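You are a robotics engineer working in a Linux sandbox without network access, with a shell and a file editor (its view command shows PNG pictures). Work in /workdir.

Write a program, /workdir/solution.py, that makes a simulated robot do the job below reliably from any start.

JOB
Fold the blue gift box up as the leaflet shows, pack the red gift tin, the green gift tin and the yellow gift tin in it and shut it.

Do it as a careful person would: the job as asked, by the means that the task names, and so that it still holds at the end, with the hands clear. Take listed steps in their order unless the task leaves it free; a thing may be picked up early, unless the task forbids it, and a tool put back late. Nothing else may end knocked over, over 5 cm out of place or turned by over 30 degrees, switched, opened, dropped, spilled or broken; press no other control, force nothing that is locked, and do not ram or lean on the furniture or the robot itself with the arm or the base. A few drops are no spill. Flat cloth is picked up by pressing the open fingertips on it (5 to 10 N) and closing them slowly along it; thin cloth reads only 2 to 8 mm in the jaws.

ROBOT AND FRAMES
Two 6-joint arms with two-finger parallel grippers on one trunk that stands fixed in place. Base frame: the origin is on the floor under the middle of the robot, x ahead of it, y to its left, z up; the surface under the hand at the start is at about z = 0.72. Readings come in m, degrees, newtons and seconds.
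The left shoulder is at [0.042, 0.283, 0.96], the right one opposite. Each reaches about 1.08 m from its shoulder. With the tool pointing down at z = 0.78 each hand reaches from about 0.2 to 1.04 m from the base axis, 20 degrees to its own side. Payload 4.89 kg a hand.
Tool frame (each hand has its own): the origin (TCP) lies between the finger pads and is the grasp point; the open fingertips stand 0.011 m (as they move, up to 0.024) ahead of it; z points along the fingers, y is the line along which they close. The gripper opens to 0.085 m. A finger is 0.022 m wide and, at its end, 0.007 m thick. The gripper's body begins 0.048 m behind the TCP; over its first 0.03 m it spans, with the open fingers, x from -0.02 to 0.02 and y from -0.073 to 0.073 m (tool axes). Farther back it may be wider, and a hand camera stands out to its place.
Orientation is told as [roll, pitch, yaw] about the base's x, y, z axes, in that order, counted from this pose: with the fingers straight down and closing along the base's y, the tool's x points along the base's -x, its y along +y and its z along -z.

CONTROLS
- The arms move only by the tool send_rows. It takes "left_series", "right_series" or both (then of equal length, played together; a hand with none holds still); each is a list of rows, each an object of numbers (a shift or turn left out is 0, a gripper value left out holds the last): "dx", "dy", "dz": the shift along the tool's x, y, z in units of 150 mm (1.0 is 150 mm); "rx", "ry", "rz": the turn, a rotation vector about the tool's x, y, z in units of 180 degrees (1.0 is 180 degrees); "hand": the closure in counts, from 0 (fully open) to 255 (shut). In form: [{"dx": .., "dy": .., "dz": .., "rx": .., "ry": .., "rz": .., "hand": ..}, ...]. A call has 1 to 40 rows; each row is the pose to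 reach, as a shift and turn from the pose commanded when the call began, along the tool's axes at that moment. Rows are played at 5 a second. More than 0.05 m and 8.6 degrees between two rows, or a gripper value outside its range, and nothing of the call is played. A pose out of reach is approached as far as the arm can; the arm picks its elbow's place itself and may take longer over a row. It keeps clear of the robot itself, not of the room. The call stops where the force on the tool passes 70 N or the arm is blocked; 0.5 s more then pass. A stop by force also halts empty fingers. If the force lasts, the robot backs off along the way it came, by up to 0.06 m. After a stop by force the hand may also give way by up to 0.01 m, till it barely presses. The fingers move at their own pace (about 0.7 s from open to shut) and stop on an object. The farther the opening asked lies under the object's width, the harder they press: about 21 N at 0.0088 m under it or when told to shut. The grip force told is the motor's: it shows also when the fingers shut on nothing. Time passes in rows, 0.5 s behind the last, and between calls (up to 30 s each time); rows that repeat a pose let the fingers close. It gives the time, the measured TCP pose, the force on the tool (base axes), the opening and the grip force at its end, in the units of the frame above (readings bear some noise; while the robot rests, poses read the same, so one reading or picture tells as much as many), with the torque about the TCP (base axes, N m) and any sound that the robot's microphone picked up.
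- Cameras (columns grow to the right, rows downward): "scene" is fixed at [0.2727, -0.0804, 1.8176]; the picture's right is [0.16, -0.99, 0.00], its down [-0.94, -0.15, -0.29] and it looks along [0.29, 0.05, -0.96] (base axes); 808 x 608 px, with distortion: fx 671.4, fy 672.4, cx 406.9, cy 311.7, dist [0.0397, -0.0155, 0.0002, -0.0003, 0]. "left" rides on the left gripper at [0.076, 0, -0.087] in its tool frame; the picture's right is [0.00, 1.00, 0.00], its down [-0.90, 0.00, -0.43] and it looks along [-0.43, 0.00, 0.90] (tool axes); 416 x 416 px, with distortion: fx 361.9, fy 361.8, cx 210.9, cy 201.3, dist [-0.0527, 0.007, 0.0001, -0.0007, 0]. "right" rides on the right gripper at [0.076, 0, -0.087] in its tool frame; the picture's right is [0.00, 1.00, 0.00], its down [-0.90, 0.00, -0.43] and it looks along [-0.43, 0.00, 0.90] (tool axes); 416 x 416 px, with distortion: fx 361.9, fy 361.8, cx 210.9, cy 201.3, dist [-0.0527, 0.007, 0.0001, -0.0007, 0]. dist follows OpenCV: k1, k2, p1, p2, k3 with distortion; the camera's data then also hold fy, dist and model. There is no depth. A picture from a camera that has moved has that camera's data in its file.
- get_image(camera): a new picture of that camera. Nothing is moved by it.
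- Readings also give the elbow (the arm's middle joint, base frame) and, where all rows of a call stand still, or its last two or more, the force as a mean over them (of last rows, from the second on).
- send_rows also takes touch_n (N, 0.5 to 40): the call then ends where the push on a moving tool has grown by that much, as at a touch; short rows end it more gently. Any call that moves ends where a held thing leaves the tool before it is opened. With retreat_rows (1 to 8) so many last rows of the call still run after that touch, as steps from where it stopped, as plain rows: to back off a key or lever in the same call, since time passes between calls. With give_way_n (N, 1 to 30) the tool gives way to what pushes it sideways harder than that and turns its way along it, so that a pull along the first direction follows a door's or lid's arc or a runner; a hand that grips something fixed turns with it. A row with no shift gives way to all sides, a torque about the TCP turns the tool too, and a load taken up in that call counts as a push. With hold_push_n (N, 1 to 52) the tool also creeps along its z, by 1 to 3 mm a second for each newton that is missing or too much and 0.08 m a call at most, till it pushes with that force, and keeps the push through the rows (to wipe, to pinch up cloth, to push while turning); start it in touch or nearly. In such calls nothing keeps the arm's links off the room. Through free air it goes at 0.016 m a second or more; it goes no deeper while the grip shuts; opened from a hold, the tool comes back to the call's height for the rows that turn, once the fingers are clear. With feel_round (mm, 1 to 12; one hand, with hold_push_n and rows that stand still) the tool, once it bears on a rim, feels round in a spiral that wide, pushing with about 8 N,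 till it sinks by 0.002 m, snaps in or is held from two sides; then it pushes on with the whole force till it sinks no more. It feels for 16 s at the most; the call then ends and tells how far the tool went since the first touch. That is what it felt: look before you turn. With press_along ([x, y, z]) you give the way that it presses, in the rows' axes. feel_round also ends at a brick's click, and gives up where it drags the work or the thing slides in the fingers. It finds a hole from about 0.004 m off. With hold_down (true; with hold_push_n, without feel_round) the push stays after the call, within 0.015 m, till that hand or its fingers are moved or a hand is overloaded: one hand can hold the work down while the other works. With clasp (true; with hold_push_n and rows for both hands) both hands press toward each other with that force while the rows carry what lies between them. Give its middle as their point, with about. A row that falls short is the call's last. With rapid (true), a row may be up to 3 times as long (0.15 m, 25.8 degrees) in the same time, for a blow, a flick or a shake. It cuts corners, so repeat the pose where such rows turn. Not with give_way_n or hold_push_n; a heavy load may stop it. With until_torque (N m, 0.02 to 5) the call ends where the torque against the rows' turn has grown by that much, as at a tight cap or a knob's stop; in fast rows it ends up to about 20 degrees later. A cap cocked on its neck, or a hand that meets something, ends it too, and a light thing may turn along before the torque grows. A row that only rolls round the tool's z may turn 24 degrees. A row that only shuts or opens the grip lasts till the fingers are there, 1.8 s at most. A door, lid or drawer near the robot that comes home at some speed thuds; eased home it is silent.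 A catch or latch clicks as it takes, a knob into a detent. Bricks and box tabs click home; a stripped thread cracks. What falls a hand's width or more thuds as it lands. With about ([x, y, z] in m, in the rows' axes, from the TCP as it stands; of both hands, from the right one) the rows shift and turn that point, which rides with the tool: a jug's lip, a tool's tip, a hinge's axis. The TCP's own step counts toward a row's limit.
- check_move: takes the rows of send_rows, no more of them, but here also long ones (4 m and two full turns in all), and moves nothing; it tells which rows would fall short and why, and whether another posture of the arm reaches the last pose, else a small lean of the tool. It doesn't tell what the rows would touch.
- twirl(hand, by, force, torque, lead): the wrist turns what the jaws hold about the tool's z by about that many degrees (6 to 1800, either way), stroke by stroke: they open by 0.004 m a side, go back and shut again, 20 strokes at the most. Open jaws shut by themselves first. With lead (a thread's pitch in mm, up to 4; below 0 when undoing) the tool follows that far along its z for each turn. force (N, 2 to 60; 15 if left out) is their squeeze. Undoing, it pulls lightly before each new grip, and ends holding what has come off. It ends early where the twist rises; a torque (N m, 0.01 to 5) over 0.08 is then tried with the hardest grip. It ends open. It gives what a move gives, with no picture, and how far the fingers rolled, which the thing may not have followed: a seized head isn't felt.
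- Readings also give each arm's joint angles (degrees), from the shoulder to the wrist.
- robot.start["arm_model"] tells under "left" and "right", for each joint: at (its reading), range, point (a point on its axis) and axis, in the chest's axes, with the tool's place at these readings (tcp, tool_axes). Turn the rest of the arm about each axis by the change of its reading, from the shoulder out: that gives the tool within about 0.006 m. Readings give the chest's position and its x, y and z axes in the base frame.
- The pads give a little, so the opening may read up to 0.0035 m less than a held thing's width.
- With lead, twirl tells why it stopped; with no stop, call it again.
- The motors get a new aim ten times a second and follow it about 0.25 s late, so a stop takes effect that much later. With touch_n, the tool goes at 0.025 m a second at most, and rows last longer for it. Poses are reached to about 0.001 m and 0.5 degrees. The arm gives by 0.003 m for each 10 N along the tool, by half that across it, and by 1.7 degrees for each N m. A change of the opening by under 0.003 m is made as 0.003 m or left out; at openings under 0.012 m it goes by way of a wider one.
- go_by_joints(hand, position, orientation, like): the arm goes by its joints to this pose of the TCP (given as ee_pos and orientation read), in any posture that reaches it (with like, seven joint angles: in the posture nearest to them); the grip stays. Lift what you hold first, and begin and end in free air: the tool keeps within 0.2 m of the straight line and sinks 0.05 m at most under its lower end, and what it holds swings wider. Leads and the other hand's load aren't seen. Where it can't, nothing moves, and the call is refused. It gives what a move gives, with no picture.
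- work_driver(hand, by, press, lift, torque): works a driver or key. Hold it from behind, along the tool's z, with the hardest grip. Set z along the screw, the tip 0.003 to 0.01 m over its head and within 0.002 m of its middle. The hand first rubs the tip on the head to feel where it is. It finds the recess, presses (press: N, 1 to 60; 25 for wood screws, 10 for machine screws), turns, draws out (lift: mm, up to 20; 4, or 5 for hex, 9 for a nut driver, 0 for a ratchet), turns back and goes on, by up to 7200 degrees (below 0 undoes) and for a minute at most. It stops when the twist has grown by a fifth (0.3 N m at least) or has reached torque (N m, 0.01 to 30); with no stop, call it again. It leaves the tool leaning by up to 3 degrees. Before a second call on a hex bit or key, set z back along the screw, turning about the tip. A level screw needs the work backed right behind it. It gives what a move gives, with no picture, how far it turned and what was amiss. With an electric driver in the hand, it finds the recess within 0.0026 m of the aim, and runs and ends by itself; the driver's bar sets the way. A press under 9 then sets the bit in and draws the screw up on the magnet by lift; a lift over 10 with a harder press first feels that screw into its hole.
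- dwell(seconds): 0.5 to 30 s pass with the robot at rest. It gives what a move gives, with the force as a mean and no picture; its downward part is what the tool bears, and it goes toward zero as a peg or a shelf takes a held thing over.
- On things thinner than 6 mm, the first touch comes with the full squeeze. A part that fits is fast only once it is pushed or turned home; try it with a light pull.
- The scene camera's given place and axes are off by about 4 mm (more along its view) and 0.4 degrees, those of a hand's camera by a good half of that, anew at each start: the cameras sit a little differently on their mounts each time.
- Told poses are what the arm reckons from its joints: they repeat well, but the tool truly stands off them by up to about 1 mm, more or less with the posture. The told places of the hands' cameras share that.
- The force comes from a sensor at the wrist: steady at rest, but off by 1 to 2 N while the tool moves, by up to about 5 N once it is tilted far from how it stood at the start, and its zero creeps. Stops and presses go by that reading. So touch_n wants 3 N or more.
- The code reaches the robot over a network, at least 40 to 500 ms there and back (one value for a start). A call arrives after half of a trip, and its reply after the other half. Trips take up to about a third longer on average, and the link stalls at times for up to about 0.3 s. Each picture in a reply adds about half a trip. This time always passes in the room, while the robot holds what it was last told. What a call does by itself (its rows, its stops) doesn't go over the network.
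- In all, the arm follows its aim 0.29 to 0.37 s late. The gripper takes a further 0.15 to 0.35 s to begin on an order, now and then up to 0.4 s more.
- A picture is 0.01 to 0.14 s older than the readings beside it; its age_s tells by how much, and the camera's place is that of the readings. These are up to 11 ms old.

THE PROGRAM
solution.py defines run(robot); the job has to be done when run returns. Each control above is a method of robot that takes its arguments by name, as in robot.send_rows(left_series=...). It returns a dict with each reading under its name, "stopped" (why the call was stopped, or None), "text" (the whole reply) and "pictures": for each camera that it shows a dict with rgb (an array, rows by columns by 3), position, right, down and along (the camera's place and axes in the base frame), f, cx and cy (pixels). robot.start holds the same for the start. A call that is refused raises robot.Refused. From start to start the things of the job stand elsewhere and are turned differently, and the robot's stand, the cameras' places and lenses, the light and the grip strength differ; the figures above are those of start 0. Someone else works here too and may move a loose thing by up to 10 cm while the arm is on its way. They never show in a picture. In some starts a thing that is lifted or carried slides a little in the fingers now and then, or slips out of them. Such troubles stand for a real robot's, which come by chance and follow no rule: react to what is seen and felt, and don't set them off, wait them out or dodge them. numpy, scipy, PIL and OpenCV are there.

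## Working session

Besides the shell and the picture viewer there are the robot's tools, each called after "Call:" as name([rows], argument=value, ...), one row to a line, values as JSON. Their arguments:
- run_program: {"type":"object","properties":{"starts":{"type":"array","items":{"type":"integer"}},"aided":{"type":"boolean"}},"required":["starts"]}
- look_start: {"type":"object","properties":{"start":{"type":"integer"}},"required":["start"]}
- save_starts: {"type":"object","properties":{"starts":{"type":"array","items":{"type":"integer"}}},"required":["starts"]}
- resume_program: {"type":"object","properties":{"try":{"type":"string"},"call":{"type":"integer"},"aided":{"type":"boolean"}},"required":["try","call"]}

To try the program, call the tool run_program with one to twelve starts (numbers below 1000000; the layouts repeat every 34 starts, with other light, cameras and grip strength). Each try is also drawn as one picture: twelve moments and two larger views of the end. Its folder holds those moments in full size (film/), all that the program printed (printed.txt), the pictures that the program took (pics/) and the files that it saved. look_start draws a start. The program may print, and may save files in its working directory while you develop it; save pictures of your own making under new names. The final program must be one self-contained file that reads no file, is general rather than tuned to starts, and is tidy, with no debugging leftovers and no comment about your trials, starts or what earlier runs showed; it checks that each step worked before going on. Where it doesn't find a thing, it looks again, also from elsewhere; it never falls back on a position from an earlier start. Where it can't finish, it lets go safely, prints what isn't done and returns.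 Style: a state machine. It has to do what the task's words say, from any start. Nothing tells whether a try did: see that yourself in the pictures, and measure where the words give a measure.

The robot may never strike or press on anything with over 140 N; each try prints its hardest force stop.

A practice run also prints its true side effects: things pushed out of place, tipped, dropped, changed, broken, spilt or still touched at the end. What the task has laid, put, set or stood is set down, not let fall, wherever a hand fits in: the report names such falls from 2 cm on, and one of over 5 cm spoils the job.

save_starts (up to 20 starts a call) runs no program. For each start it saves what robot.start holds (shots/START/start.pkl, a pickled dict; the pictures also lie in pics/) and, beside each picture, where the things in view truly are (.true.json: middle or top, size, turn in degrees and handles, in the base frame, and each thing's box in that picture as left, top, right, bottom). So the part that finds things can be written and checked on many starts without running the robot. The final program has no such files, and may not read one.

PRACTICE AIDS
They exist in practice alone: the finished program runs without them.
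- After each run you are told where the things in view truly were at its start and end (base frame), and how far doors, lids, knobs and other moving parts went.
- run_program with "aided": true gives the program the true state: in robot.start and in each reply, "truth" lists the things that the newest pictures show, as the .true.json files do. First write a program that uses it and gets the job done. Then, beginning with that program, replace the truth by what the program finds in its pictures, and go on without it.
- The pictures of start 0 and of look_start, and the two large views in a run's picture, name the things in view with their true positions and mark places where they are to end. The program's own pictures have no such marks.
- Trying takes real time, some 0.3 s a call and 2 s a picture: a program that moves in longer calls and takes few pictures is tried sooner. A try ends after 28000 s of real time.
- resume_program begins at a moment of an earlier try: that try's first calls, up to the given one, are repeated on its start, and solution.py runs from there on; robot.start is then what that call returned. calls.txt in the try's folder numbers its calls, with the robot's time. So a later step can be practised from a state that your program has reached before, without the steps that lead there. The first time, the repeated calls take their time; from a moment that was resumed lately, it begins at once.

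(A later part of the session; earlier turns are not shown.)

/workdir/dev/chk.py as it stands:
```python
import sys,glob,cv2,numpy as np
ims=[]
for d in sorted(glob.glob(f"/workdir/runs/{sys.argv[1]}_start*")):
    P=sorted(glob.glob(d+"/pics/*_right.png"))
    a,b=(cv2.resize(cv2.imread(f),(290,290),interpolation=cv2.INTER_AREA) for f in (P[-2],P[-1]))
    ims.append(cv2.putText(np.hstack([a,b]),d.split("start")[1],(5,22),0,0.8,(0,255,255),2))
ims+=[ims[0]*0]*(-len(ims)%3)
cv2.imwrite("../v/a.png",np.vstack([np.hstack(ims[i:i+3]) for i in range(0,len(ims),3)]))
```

```bash
cd /workdir/dev; python3 chk.py 038; ls /workdir/runs/038_start224 /workdir/runs/038_start224/pics | head -100; cat /workdir/runs/038_start224/printed.txt
```

```text
/workdir/runs/038_start224:
calls.txt
film
film.png
pics
printed.txt
solution.py

/workdir/runs/038_start224/pics:
000_left.json
000_left.png
000_right.json
000_right.png
000_scene.json
000_scene.png
001_scene.json
001_scene.png
003_scene.json
003_scene.png
004_left.json
004_left.png
005_right.json
005_right.png
009_right.json
009_right.png
021_scene.json
021_scene.png
022_left.json
022_left.png
023_right.json
023_right.png
027_right.json
027_right.png
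039_scene.json
039_scene.png
040_left.json
040_left.png
041_right.json
041_right.png
047_scene.json
047_scene.png
048_left.json
048_left.png
049_right.json
049_right.png
051_left.json
051_left.png
053_right.json
053_right.png
055_left.json
055_left.png
056_right.json
056_right.png
059_scene.json
059_scene.png
060_left.json
060_left.png
061_right.json
061_right.png
076_scene.json
076_scene.png
077_left.json
077_left.png
078_right.json
078_right.png
089_scene.json
089_scene.png
090_left.json
090_left.png
091_right.json
091_right.png
100_scene.json
100_scene.png
101_left.json
101_left.png
102_right.json
102_right.png
122_scene.json
122_scene.png
123_left.json
123_left.png
124_right.json
124_right.png
149_scene.json
149_scene.png
150_left.json
150_left.png
151_right.json
151_right.png
153_scene.json
153_scene.png
154_left.json
154_left.png
155_right.json
155_right.png
158_scene.json
158_scene.png
159_left.json
159_left.png
160_right.json
Done: the box is folded, packed and shut.
```

View /workdir/v/a.png

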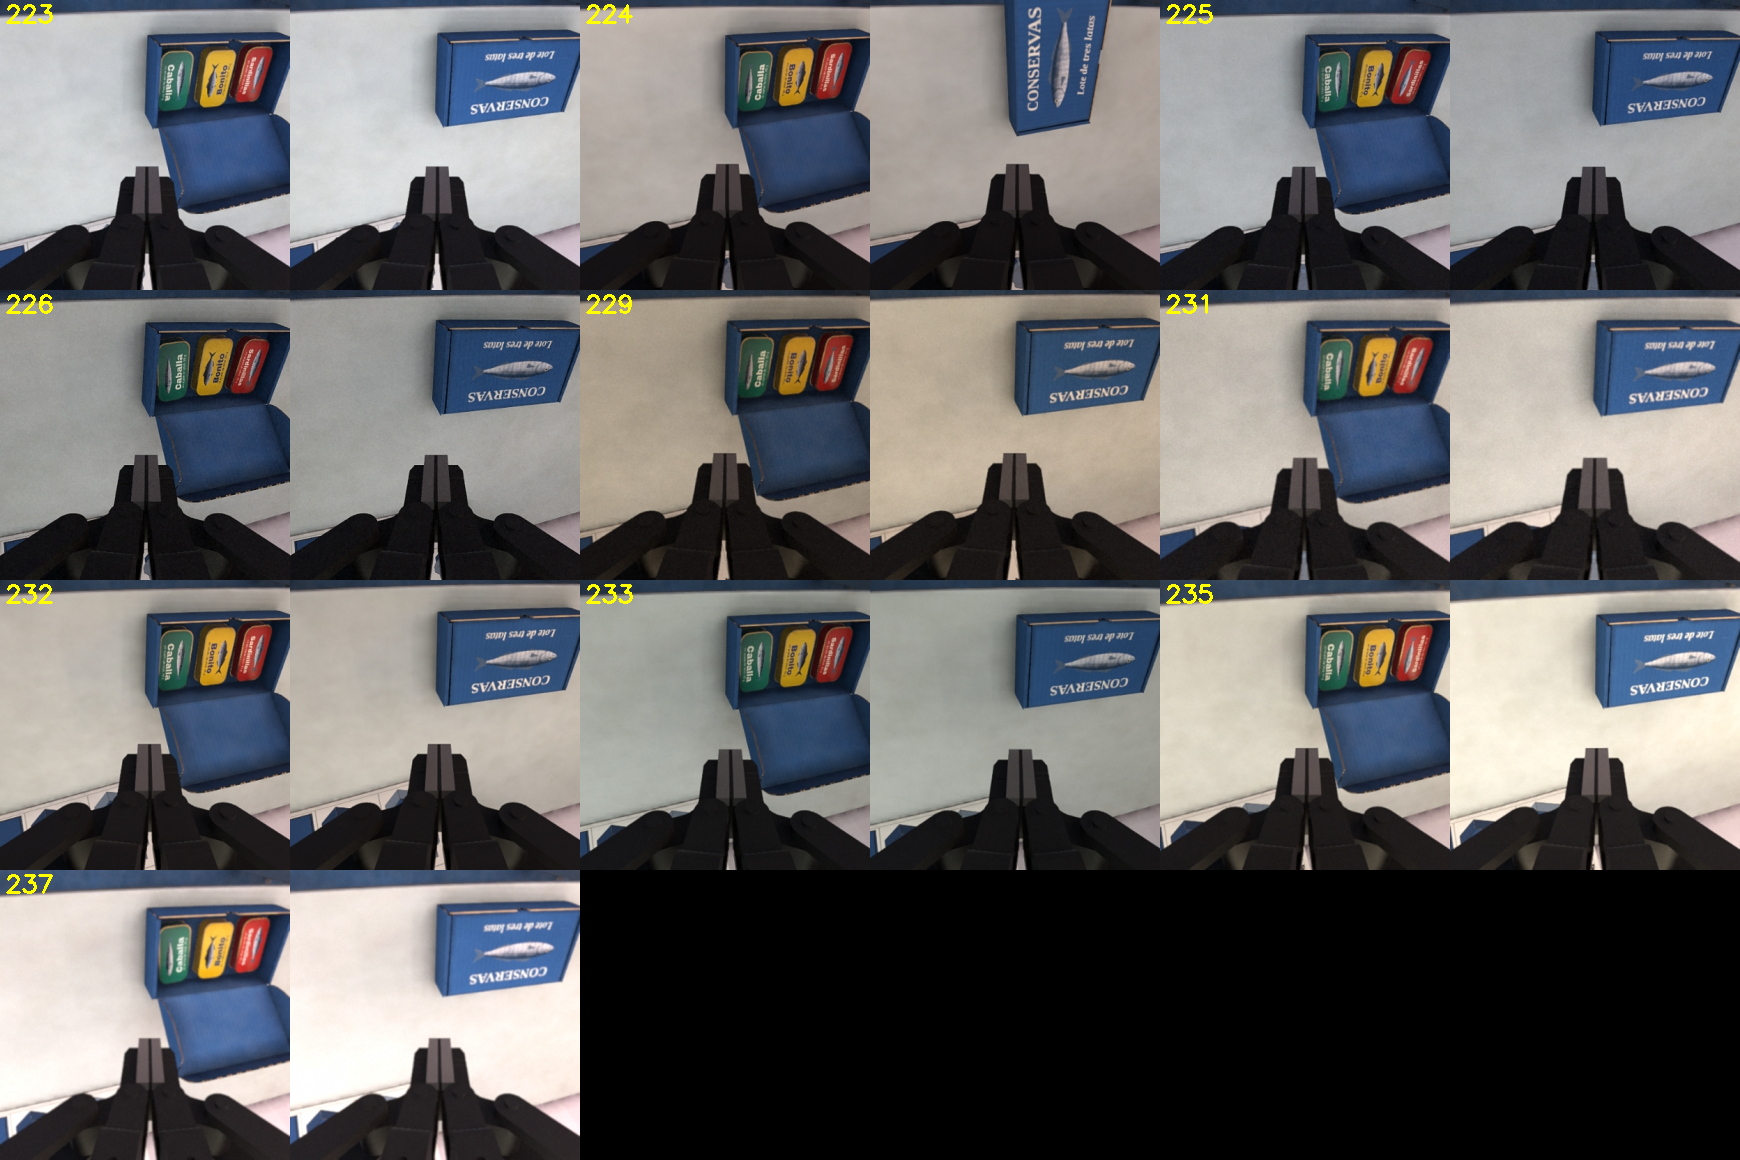

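View /workdir/runs/038_start224/film.png

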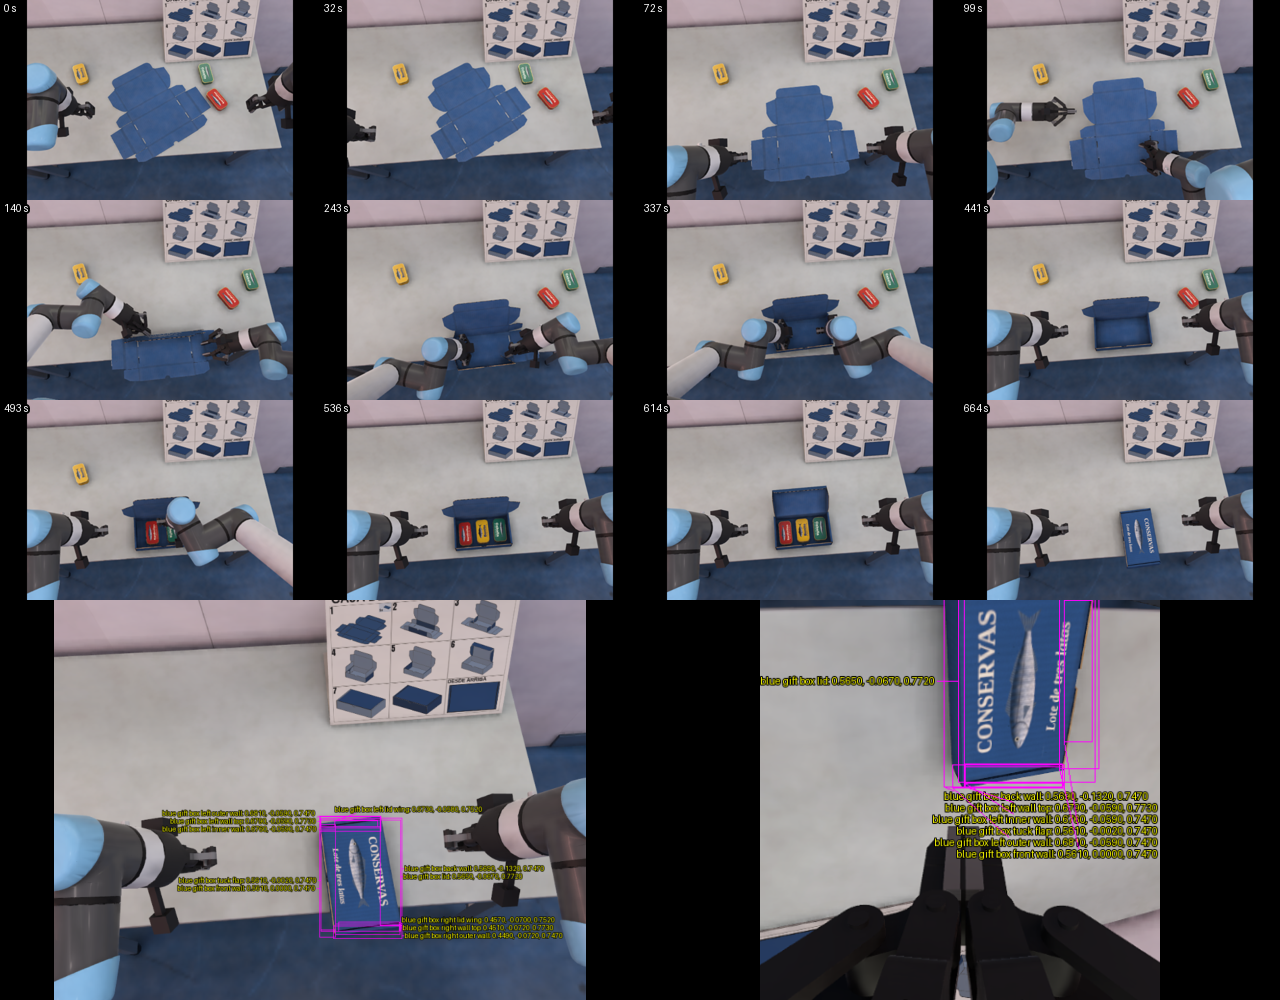

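```bash
cd /workdir/runs/038_start224; tail -60 calls.txt | cut -c1-220; ls pics | tail -24; echo; tail -40 ../038_start223/calls.txt | cut -c1-220
```

```text
184 495.6 s get_image
185 499.3 s send_rows
186 501.1 s send_rows
187 506.6 s send_rows
188 508.8 s send_rows
189 511.6 s send_rows
190 513.2 s send_rows
191 513.4 s get_image
192 515.3 s send_rows
193 517.1 s send_rows
194 518.7 s send_rows
195 526.1 s send_rows
196 529.2 s send_rows
197 530.4 s send_rows
198 533.4 s send_rows
199 535.8 s send_rows
200 536.0 s get_image
201 536.2 s get_image
202 536.5 s get_image
203 542.1 s send_rows
204 549.3 s send_rows
205 552.3 s send_rows
206 554.1 s send_rows
207 558.6 s send_rows
208 563.6 s send_rows
209 570.8 s send_rows
210 573.8 s send_rows
211 575.6 s send_rows
212 580.2 s send_rows
213 581.4 s send_rows
214 581.5 s get_image
215 581.9 s get_image
216 582.1 s get_image
217 588.8 s send_rows
218 597.6 s send_rows
219 599.0 s send_rows
220 606.0 s send_rows
221 609.0 s send_rows
222 610.1 s send_rows
223 613.9 s send_rows
224 614.1 s get_image
225 614.4 s get_image
226 614.7 s get_image
227 625.2 s send_rows
228 627.0 s send_rows
229 629.2 s send_rows
230 633.6 s send_rows
231 637.8 s send_rows
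232 641.1 s send_rows
233 643.3 s send_rows
234 646.5 s send_rows
235 648.7 s send_rows
236 651.7 s send_rows
237 657.4 s send_rows
238 658.8 s send_rows
239 661.9 s send_rows
240 663.1 s send_rows
241 663.3 s get_image
242 663.6 s get_image
243 663.9 s get_image
236_scene.json
236_scene.png
237_left.json
237_left.png
238_right.json
238_right.png
251_scene.json
251_scene.png
252_left.json
252_left.png
253_right.json
253_right.png
262_scene.json
262_scene.png
263_left.json
263_left.png
264_right.json
264_right.png
280_scene.json
280_scene.png
281_left.json
281_left.png
282_right.json
282_right.png

194 525.5 s get_image
195 525.8 s get_image
196 531.5 s send_rows
197 538.7 s send_rows
198 541.8 s send_rows
199 543.6 s send_rows
200 548.4 s send_rows
201 553.4 s send_rows
202 560.7 s send_rows
203 563.7 s send_rows
204 565.6 s send_rows
205 570.3 s send_rows
206 571.6 s send_rows
207 571.8 s get_image
208 572.2 s get_image
209 572.5 s get_image
210 579.2 s send_rows
211 588.1 s send_rows
212 589.5 s send_rows
213 596.6 s send_rows
214 599.4 s send_rows
215 600.6 s send_rows
216 604.5 s send_rows
217 604.7 s get_image
218 605.0 s get_image
219 605.4 s get_image
220 616.1 s send_rows
221 618.0 s send_rows
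222 620.3 s send_rows
223 624.7 s send_rows
224 628.3 s send_rows
225 632.0 s send_rows
226 634.6 s send_rows
227 638.1 s send_rows
228 643.7 s send_rows
229 646.9 s send_rows
230 648.2 s send_rows
231 648.4 s get_image
232 648.7 s get_image
233 649.0 s get_image
```

```bash
cd /workdir/dev; wc -l p*.py; cat p3_fold.py
```

```text
  205 p1_motion.py
  120 p2_model.py
  372 p3_fold.py
  287 p4_eyes.py
  442 p5_job.py
 1426 total


# ---------------------------------------------------------------- the strokes
# Paths are given in the box's frame, seen from the working hand: u points to that hand's side.
# A crease springs back by about half, so each one is folded far past the angle that it is to keep.

CLEAR = 260                 # height (mm) at which a hand passes over the standing lid
INWARD, OUTWARD = -90, 90   # spins with the camera toward and away from the other hand
GRIP = TIN_WIDTH - 10       # opening asked on a tin
CARRY = 40                  # height of the fingertips at which a held tin passes over the others
OVER_WALL = 76              # the same for the box's walls


def tip_height(lean):
    """Height of the fingertips' middle when their lowest edge lies on the card."""
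    return CARD + 11 * abs(sin(lean))


def push_point(hinge, toward, angle, reach, stand_off):
    """(along, z) of a point that lies behind a panel which has turned by angle about its hinge."""
    return (hinge + toward * (reach * cos(angle) + stand_off * sin(angle)),
            CARD / 2 + reach * sin(angle) - stand_off * cos(angle))


def sweep_point(root, inward, angle, reach, lift):
    """Where the shut fingertips lie behind a tab that has turned inward by angle about an upright crease."""
    along, normal = cos(angle) * ALONG_U + sin(angle) * inward, cos(angle) * inward - sin(angle) * ALONG_U
    return root + reach * along - (11 * abs(cos(angle)) + 6 * abs(sin(angle))) * normal + lift * UPRIGHT


class Moves:
    """The strokes of the job, for the box and the table's edge as they were last seen."""

    def __init__(self, arms):
        self.arms, self.box, self.table = arms, None, None

    def edge_v(self, side, u):
        """Where the table's edge passes under the box at this u."""
        return -self.table.local(self.box.side(side).world((u, 0)))[1] / cos(self.box.turn - self.table.turn)

    def watch(self, side):
        """Where a hand waits, with the whole box in its camera's view."""
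        square = Frame(*self.box.origin, self.table.turn)
        return square.side(side).at(195, -60, 285, lean=(16, -11), pace=FAST)

    def overlook(self, side, u, v, spin):
        """A pose high over the table."""
        return self.table.side(side).at(u, v, 330, spin, (10, -4), pace=FAST)

    def hold(self, side, u=52, v=3, lean=(22, -7), spin=OUTWARD, opening=0.0):
        """Presses the box onto the table with the fingertips."""
        def over(height, pace, out=0):
            z = tip_height(lean[0] if spin else lean[1]) + height
            return self.box.side(side).at(u + out, v, z, spin, lean, opening, pace)

        self.arms.move(side, over(100, FAST, 30), over(65, 30, 5), over(8, 20), over(-8, 5))

    def let_go(self, side):
        arms = self.arms
        arms.move(side, arms.like(side, dz=15, pace=SLOW), arms.like(side, z=100, pace=30), self.watch(side))

    def slide(self, frames, reach):
        """Presses both hands on the card, that far to either side of the first frame, and takes it through the rest."""
        def on(frame, side, height, pace=STEADY):
            return frame.side(side).at(reach, 0, tip_height(22) + height, OUTWARD, (22, -7), pace=pace)

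        first, last = frames[0], frames[-1]
        self.arms.go({side: [on(first, side, 100, FAST), on(first, side, 10, 25), on(first, side, -5, 5),
                             *[on(frame, side, -5) for frame in (*frames, last)],
                             on(last, side, 10, SLOW), on(last, side, 110, 30)] for side in HAND})

    # ---- the back and front walls and their ears

    def behind_lid(self, angle, pace=STEADY, more_u=0):
        """The left hand's pose behind the lid, which has risen by angle together with the back wall."""
        u, reach, stand_off, spin, *lean = (np.interp(angle, [40, 88, 125], column) for column in (
            [88, 88, 20], [120, 110, 95], [12, 10, 7], [-70, -20, 0], [75, 55, 25], [0, 28, 22]))
        v, z = push_point(BASE_V, 1, angle, reach, stand_off)
        return self.box.side(LEFT).at(u + more_u, v, z, spin, lean, pace=pace)

    def raise_back(self):
        """Rocks the base over the table's edge so that the lid rises, gets a finger under it and stands it up."""
        arms, behind = self.arms, self.behind_lid
        edge = self.edge_v(RIGHT, 65)
        self.hold(RIGHT, 65, edge + 7, (30, 0), OUTWARD, 60)
        flat = arms.way[RIGHT]
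        rock = [self.box.side(RIGHT).swung(flat, (0, edge, 0), ALONG_U, angle) for angle in sweep(0, 30, 4)]
        start = behind(34, 30, 100)
        arms.go({RIGHT: [flat, *rock], LEFT: [raised(start, 80, FAST), start]})
        arms.move(LEFT, behind(34, 25))
        arms.move(RIGHT, *rock[::-1])
        arms.move(LEFT, *map(behind, sweep(34, 92)), behind(92))
        arms.move(LEFT, *[behind(angle, 25) for angle in sweep(92, 34)], behind(34, 30, 170), self.watch(LEFT))
        self.let_go(RIGHT)

    def fold_back(self, wall_angle):
        """Overfolds the raised back wall so that it springs back to nearly upright."""
        def inside(v, z, lean, pace):
            return self.box.side(LEFT).at(0, v, z, 0, (20, lean), pace=pace)

        arms, behind = self.arms, self.behind_lid
        self.hold(RIGHT, 156, self.edge_v(RIGHT, 156) + 8, (52, 0), INWARD, 36)
        under = np.clip(wall_angle - 10, 22, 34)
        arms.move(LEFT, behind(under, FAST, 170), behind(under, 30), *map(behind, sweep(under, 130)),
                  inside(36, 44, 15, STEADY), inside(34, 28, 0, 8), *[inside(34, 8, 0, 4)] * 2)
        arms.move(LEFT, inside(30, 28, 5, 10), *[behind(angle, 25) for angle in sweep(138, 72, 12)],
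                  behind(72, 30, 170), self.watch(LEFT))
        self.let_go(RIGHT)

    def fold_front(self):
        """Lifts the overhanging front wall from below and overfolds it."""
        def tip(v, z, lean, pace=STEADY):
            return self.box.side(LEFT).at(65, v - 11 * cos(lean), z - 11 * sin(lean), 180, (10, -lean), pace=pace)

        def behind(angle, pace=8, reach=42):
            return tip(*push_point(-BASE_V, -1, angle, reach, CARD / 2), np.interp(angle, [70, 130], [33, 18]), pace)

        self.hold(RIGHT, 55, 12, (14, -16), 0)
        self.arms.move(LEFT, tip(-128, 90, 20, FAST), tip(-130, 0, 22, 25), tip(-118, -30, 26), tip(-106, -30, 27),
                       tip(-104, -12, 33, 7), *map(behind, sweep(0, 130, 12)),
                       tip(-18, 40, 8, SLOW), *[tip(-10, 13, 8, 4)] * 2)
        self.arms.move(LEFT, tip(-18, 40, 8, 10), *[behind(angle, STEADY) for angle in sweep(130, 75, 18)],
                       behind(75, STEADY, 100), self.watch(LEFT))
        self.let_go(RIGHT)

    def fold_ear(self, side, toward, wall_angle):
        """Sweeps the ear of the front (toward = -1) or back (1) wall far in, so that it springs back to square."""
        up = np.array([0, toward * cos(wall_angle), sin(wall_angle)])
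        inward = np.array([0, -toward * sin(wall_angle), cos(wall_angle)])
        root = np.array([WALL_U, toward * BASE_V, CARD / 2]) + 26 * up
        leans = (16, 5, 10) if toward < 0 else (0, 0, -22)

        def behind(angle, pace=12, reach=44, lift=0):
            return self.box.side(side).at(*sweep_point(root, inward, angle, reach, lift),
                                          lean=(42, np.interp(angle, [-20, 30, 120], leans)), pace=pace)

        if toward < 0:
            approach = [behind(-20, FAST, 80, 90), behind(-80, 30, 48, 45)]
        else:
            approach = [behind(0, FAST, 150, 80), behind(-45, 30, 110, 40), behind(-80, 25, 75)]
        self.arms.move(side, *approach, behind(-80, STEADY), *map(behind, sweep(-65, 152, 15)), behind(152))
        self.arms.move(side, *[behind(angle, 20) for angle in sweep(152, 65, 25)],
                       behind(50, 25, 65, 20), behind(25, 30, 130, 70))

    # ---- the double side walls

    def crease_side(self, side):
        """Scoops up an overhanging side, takes its inner wall and bends the top of the wall with a twist."""
        arms, at = self.arms, self.box.side(side).at
        overhang = self.edge_v(side, 220) - 30

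        def fork(outer, inner, v=-8.0, opening=0.0, reach=28, off=0.0, pace=8):
            u, z = np.sum([push_point(BASE_U, 1, outer, WALL, 0), push_point(0, 1, (outer + inner) / 2, WALL_TOP, 0),
                           push_point(0, 1, inner, reach, off), (0, -CARD)], 0)
            return at(u, v, z, lean=(90 - inner, 0), opening=opening, pace=pace)

        def scoop(u, z, pace=STEADY):
            return at(u - 20 * cos(56), overhang, z + 20 * sin(56), lean=(56, -8), opening=40, pace=pace)

        arms.move(side, scoop(260, 80, FAST), scoop(250, 5, 25), scoop(235, -7), scoop(203, -22), scoop(203, -5),
                  fork(25, 34, overhang, 40, off=-17), fork(34, 34, overhang, 40, off=-19),
                  fork(34, 34, opening=16, off=-7), *[fork(34, 34)] * 4)
        arms.move(side, *[fork(np.interp(inner, [34, 100], [34, 12]), inner) for inner in sweep(34, 128, 7.7)],
                  fork(12, 128))
        arms.move(side, *[fork(outer, np.interp(outer, [12, 70], [128, 125])) for outer in sweep(12, 70, 10)],
                  fork(70, 125))
        arms.move(side, *[fork(outer, outer + 57) for outer in sweep(68, 36, 7.7)], *[fork(36, 93, opening=40)] * 3,
                  fork(36, 93, opening=40, reach=75, pace=STEADY))

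    def press_ears(self, side):
        """Presses both ears of a side down, which stands the front and back walls upright and holds the box."""
        def over(u, z, opening, pace):
            return self.box.side(side).at(u, -2, z, OUTWARD, (14, 0), opening, pace)

        self.arms.move(side, over(135, 110, 52, FAST), over(123, 70, 52, 20), over(123, 54, 52, 8),
                       over(121, 45, 38, 4), over(106, 41, 32, 4), over(106, 34, 27, 4))

    def astride_wall(self, side, outer, inner, pace=SLOW):
        """The pose with one fingertip at each of these points (u, z)."""
        (u, z), (du, dz) = np.add(outer, inner) / 2, np.subtract(outer, inner)
        lean = math.degrees(math.atan2(-dz, du))
        return self.box.side(side).at(u, -4, z, lean=(lean, -4), opening=math.hypot(du, dz), pace=pace)

    def wall_grip(self, side, opening=0.0, pace=STEADY):
        """The pose of a hand that grips a double wall from above."""
        return self.box.side(side).at(WALL_U, -4, 19, lean=(0, -4), opening=opening, pace=pace)

    def raise_side(self, side):
        """One finger stands the outer wall up while the other comes to lie over the inner wall."""
        def behind(angle, reach=38, pace=8):
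            outer = push_point(BASE_U, 1, angle, reach, 1)
            return self.astride_wall(side, outer, np.add(outer, (-80 * cos(50), 80 * sin(50))), pace)

        self.arms.move(side, behind(50, 125, 25), behind(14, 85, STEADY), behind(15, 50),
                       *map(behind, sweep(35, 88, 12)),
                       *[self.astride_wall(side, (WALL_FACE, 37), inner) for inner in ((86, 86), (84, 68))])

    def roll_side(self, side):
        """The inner finger tucks the inner wall down over the ears, and the jaws close on the double wall."""
        astride = self.astride_wall
        self.arms.move(side, astride(side, (WALL_FACE, 35), (82, 45)), astride(side, (WALL_FACE, 28), (82, 28)),
                       astride(side, (WALL_FACE, 22), (94, 22), 4), astride(side, (WALL_FACE + 3, 20), (104, 20), 4))
        self.arms.move(side, *[self.wall_grip(side, pace=4)] * 4)

    def drag(self, side, v):
        """The hand that grips a side wall draws the box that much farther from the robot."""
        self.box = Frame(*self.box.world((0, v)), self.box.turn)
        self.arms.move(side, self.wall_grip(side, pace=10))

    def lock_side(self, side):
        """Leans the hand till its palm bears on the top of the wall. The jaws bring the tabs over their slots, and as
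        they open again the palm drives them home. Tells whether they clicked."""
        def astride(z, opening=0.0, pace=3, v=47, lean=-53):
            return self.box.side(side).at(WALL_U, v, z, lean=(0, lean), opening=opening, pace=pace)

        arms, heard = self.arms, self.arms.clicks
        arms.move(side, *[self.wall_grip(side, 15)] * 5, astride(23, 15, SLOW, 18, -30), astride(31, 15, SLOW))
        for depth in (2, -2, -5):
            arms.move(side, astride(20, 15, SLOW), *[astride(20)] * 5, astride(depth), astride(depth))
            arms.move(side, *[astride(depth, 14)] * 5, astride(depth - 2, 14))
            if arms.clicks > heard:
                break
        arms.move(side, *[arms.like(side, opening=20)] * 3, astride(31, 20, SLOW), astride(28, 20, STEADY, 5, -15))
        return arms.clicks > heard

    def leave_wall(self, side):
        self.arms.move(side, self.arms.like(side, z=85, pace=20), self.watch(side))

    # ---- the lid

    def flap_grip(self, side, lid, fold=0.0, opening=0.0, reach=19, pace=10):
        """The pose of a hand that holds the tuck flap, with the lid that far from shut and the flap folded so far."""
        frame = self.box.side(side)
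        upright = frame.at(40 + 0.2 * reach, BASE_V + 3, RIM + LID + reach, OUTWARD, (11, 0), opening, pace)
        folded = frame.swung(upright, (0, BASE_V + 3, RIM + LID), ALONG_U, fold)
        return frame.swung(folded, (0, BASE_V + 3, RIM), ALONG_U, 90 - lid)

    def pinch_lid(self, side, lid, fold=0.0):
        """Takes the standing lid by its tuck flap."""
        self.arms.move(side, self.flap_grip(side, lid, fold, 75, 80, FAST),
                       self.flap_grip(side, lid, fold, 75, pace=20), *[self.flap_grip(side, lid, fold)] * 5)

    def release_lid(self, side):
        arms = self.arms
        arms.move(side, *[arms.like(side, opening=50)] * 4, arms.like(side, z=CLEAR, opening=50, pace=25),
                  self.watch(side))

    def fold_wing(self, side, lid):
        """Sweeps a wing of the standing lid far in, so that it springs back to nearly square."""
        root = np.array([LID_U, BASE_V - 125 * cos(lid), 125])

        def behind(angle, pace=10, reach=30, lift=0):
            return self.box.side(side).at(*sweep_point(root, -ALONG_V, angle, reach, lift),
                                          lean=(50, np.interp(angle, [30, 120], [0, -20])), pace=pace)

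        self.arms.move(side, behind(0, FAST, 140, 30), behind(-25, 25, 80), behind(-40, STEADY, 36),
                       *map(behind, sweep(-20, 172, 15)), behind(172))
        self.arms.move(side, *[behind(angle, 20) for angle in sweep(172, 65, 25)],
                       behind(50, 25, 65, 10), behind(25, 30, 130, 30))

    def fold_flap(self, lid, fold):
        """The right hand, which holds the tuck flap, lays the lid back and overfolds the flap."""
        arms, grip = self.arms, self.flap_grip
        laying_back = [grip(RIGHT, angle, np.interp(angle, [lid, 168], [fold, 83])) for angle in sweep(lid, 168, 5)]
        arms.move(RIGHT, *laying_back, *[grip(RIGHT, 168, angle) for angle in (*sweep(85, 138, 7), 138)])
        arms.move(RIGHT, *[grip(RIGHT, 168, angle) for angle in sweep(138, 76, 7)],
                  *[grip(RIGHT, angle, 76) for angle in sweep(168, 112, 6)])
        arms.move(RIGHT, *[grip(RIGHT, 112, 76, 30)] * 4, grip(RIGHT, 112, 76, 30, 70, STEADY))
        arms.move(RIGHT, arms.like(RIGHT, z=CLEAR, pace=30))

    def shut_lid(self):
        """The right hand lowers the lid and tucks its flap in behind the front wall; the left one backs the box."""
        arms = self.arms

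        def on_lid(angle, reach=LID - 36, off=CARD):
            return np.array([BASE_V - reach * cos(angle) + off * sin(angle),
                             RIM + reach * sin(angle) + off * cos(angle)])

        def astride(rear, front, pace=SLOW):
            (v, z), (dv, dz) = (rear + front) / 2, rear - front
            lean = math.degrees(math.atan2(-dz, dv))
            return self.box.side(RIGHT).at(5, v, z, OUTWARD, (8, lean), math.hypot(dv, dz), pace)

        def lowering(angle, pace=10):
            rear = on_lid(angle) if angle <= 80 else on_lid(angle, LID) - (0, np.interp(angle, [80, 130], [35, 16]))
            lean = np.interp(angle, [30, 70], [8, 0])
            return astride(rear, rear - 84 * np.array([cos(lean), sin(lean)]), pace)

        def tucking(angle, fold, reach=27):
            on_flap = on_lid(angle, LID + reach * cos(fold) + CARD * sin(fold), CARD * cos(fold) - reach * sin(fold))
            return astride(on_lid(angle), on_flap, 3)

        def pressing(angle):
            return astride(on_lid(angle), on_lid(angle) - 66 * np.array([cos(10), sin(10)]))

        def backing(u, gap, z, pace):
            return self.box.side(LEFT).at(u, BASE_V + 12 + gap, z, lean=(45, 4), pace=pace)

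        arms.move(RIGHT, raised(lowering(142), 110, FAST), lowering(142, STEADY), *map(lowering, sweep(136, 60, 6)))
        arms.move(RIGHT, *map(lowering, sweep(60, 30, 5)))
        arms.move(LEFT, backing(230, 12, 130, FAST), backing(60, 20, 90, FAST), backing(-2, 15, 28, 20),
                  backing(-2, 1, 28, SLOW))
        arms.move(RIGHT, *[tucking(30, 72)] * 2, tucking(29, 85), tucking(28, 97), *[tucking(27, 108)] * 2)
        arms.move(RIGHT, tucking(22, 108), tucking(17, 106, 24), tucking(13, 101, 19), *[tucking(10, 96, 14)] * 2)
        arms.move(RIGHT, *[pressing(9)] * 3, *map(pressing, sweep(9, 0, 3)))
        arms.go({LEFT: [backing(-2, 15, 28, STEADY), backing(60, 20, 90, 25), self.watch(LEFT)],
                 RIGHT: [arms.like(RIGHT, dz=20), arms.like(RIGHT, z=100)]})

    def press_lid(self):
        def over(z, pace):
            return self.box.side(RIGHT).at(0, -48, z, pace=pace)

        self.arms.move(RIGHT, over(95, 30), over(64, 10), *[over(46, 3)] * 2)
        self.arms.move(RIGHT, over(64, SLOW), over(110, 30), self.watch(RIGHT))

    # ---- the tins

    def spread(self, side):
        """Opens the jaws between two packed tins, which pushes them apart to make room for the third."""
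        def between(z, opening, pace):
            return self.box.at(0, 4, z, lean=(0, -10), opening=opening, pace=pace)

        self.arms.move(side, between(100, 0, FAST), between(36, 0, 20))
        self.arms.move(side, between(12, 0, SLOW), touch_n=8)
        self.arms.move(side, *[between(12, opening, 8) for opening in sweep(14, 66, 7)],
                       *[between(12, 66, 8)] * 2, *[between(12, 50, 8)] * 2, between(100, 50, 20))

    @staticmethod
    def over_tin(frame, z, opening=GRIP, pace=STEADY):
        return frame.at(0, 0, z, lean=(0, -10), opening=opening, pace=pace)

    def in_box(self, tin):
        return np.all(np.abs(self.box.local(tin.origin)) < (BASE_U, BASE_V))

    def holds_tin(self, side):
        return abs(self.arms.opening(side) - TIN_WIDTH) < 4

    def take_tin(self, side, tin):
        arms, over = self.arms, self.over_tin
        opening, clear = (63, 84) if self.in_box(tin) else (74, 34)
        arms.move(side, over(tin, 110, opening), over(tin, clear, opening, 25))
        arms.move(side, over(tin, 9, opening, SLOW), touch_n=8)
        arms.move(side, *[over(tin, 9)] * 4)
        if not self.holds_tin(side):
            raise Setback("the jaws missed the tin")

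    def way_to_box(self, side, tin, place):
        """The way of a held tin round the standing lid and over a side wall, till it is above its place."""
        frame = self.box.side(side)

        def beside(u, v, z):
            return frame.at(u, v, z, lean=(0, -10), opening=GRIP, pace=25)

        way = [self.over_tin(tin, CARRY)]
        if self.in_box(tin):
            return way + [self.over_tin(place, CARRY)]
        u, v = frame.local(tin.origin)
        if u < 245 and v > 130:
            way.append(beside(245, 130, CARRY))
        return way + [beside(255, -30, CARRY), beside(210, -35, CARRY), beside(175, -35, OVER_WALL),
                      beside(frame.local(place.origin)[0], -35, OVER_WALL), self.over_tin(place, OVER_WALL)]

    def carry(self, side, way, place, floor):
        """Takes the held tin along a way and lowers it, by feel, till it is just above the floor at its place."""
        arms = self.arms
        arms.move(side, arms.like(side, dz=9, pace=SLOW), *way, carrying=True)
        arms.move(side, self.over_tin(place, floor + 16, pace=SLOW), carrying=True, touch_n=7)

    def set_down(self, side, place, floor):
        arms, over = self.arms, self.over_tin
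        arms.move(side, over(place, floor + 8, pace=4), carrying=True)
        arms.move(side, *[over(place, floor + 8, 61)] * 4, over(place, 30, 61, 8), over(place, 120, 61, 25))
```

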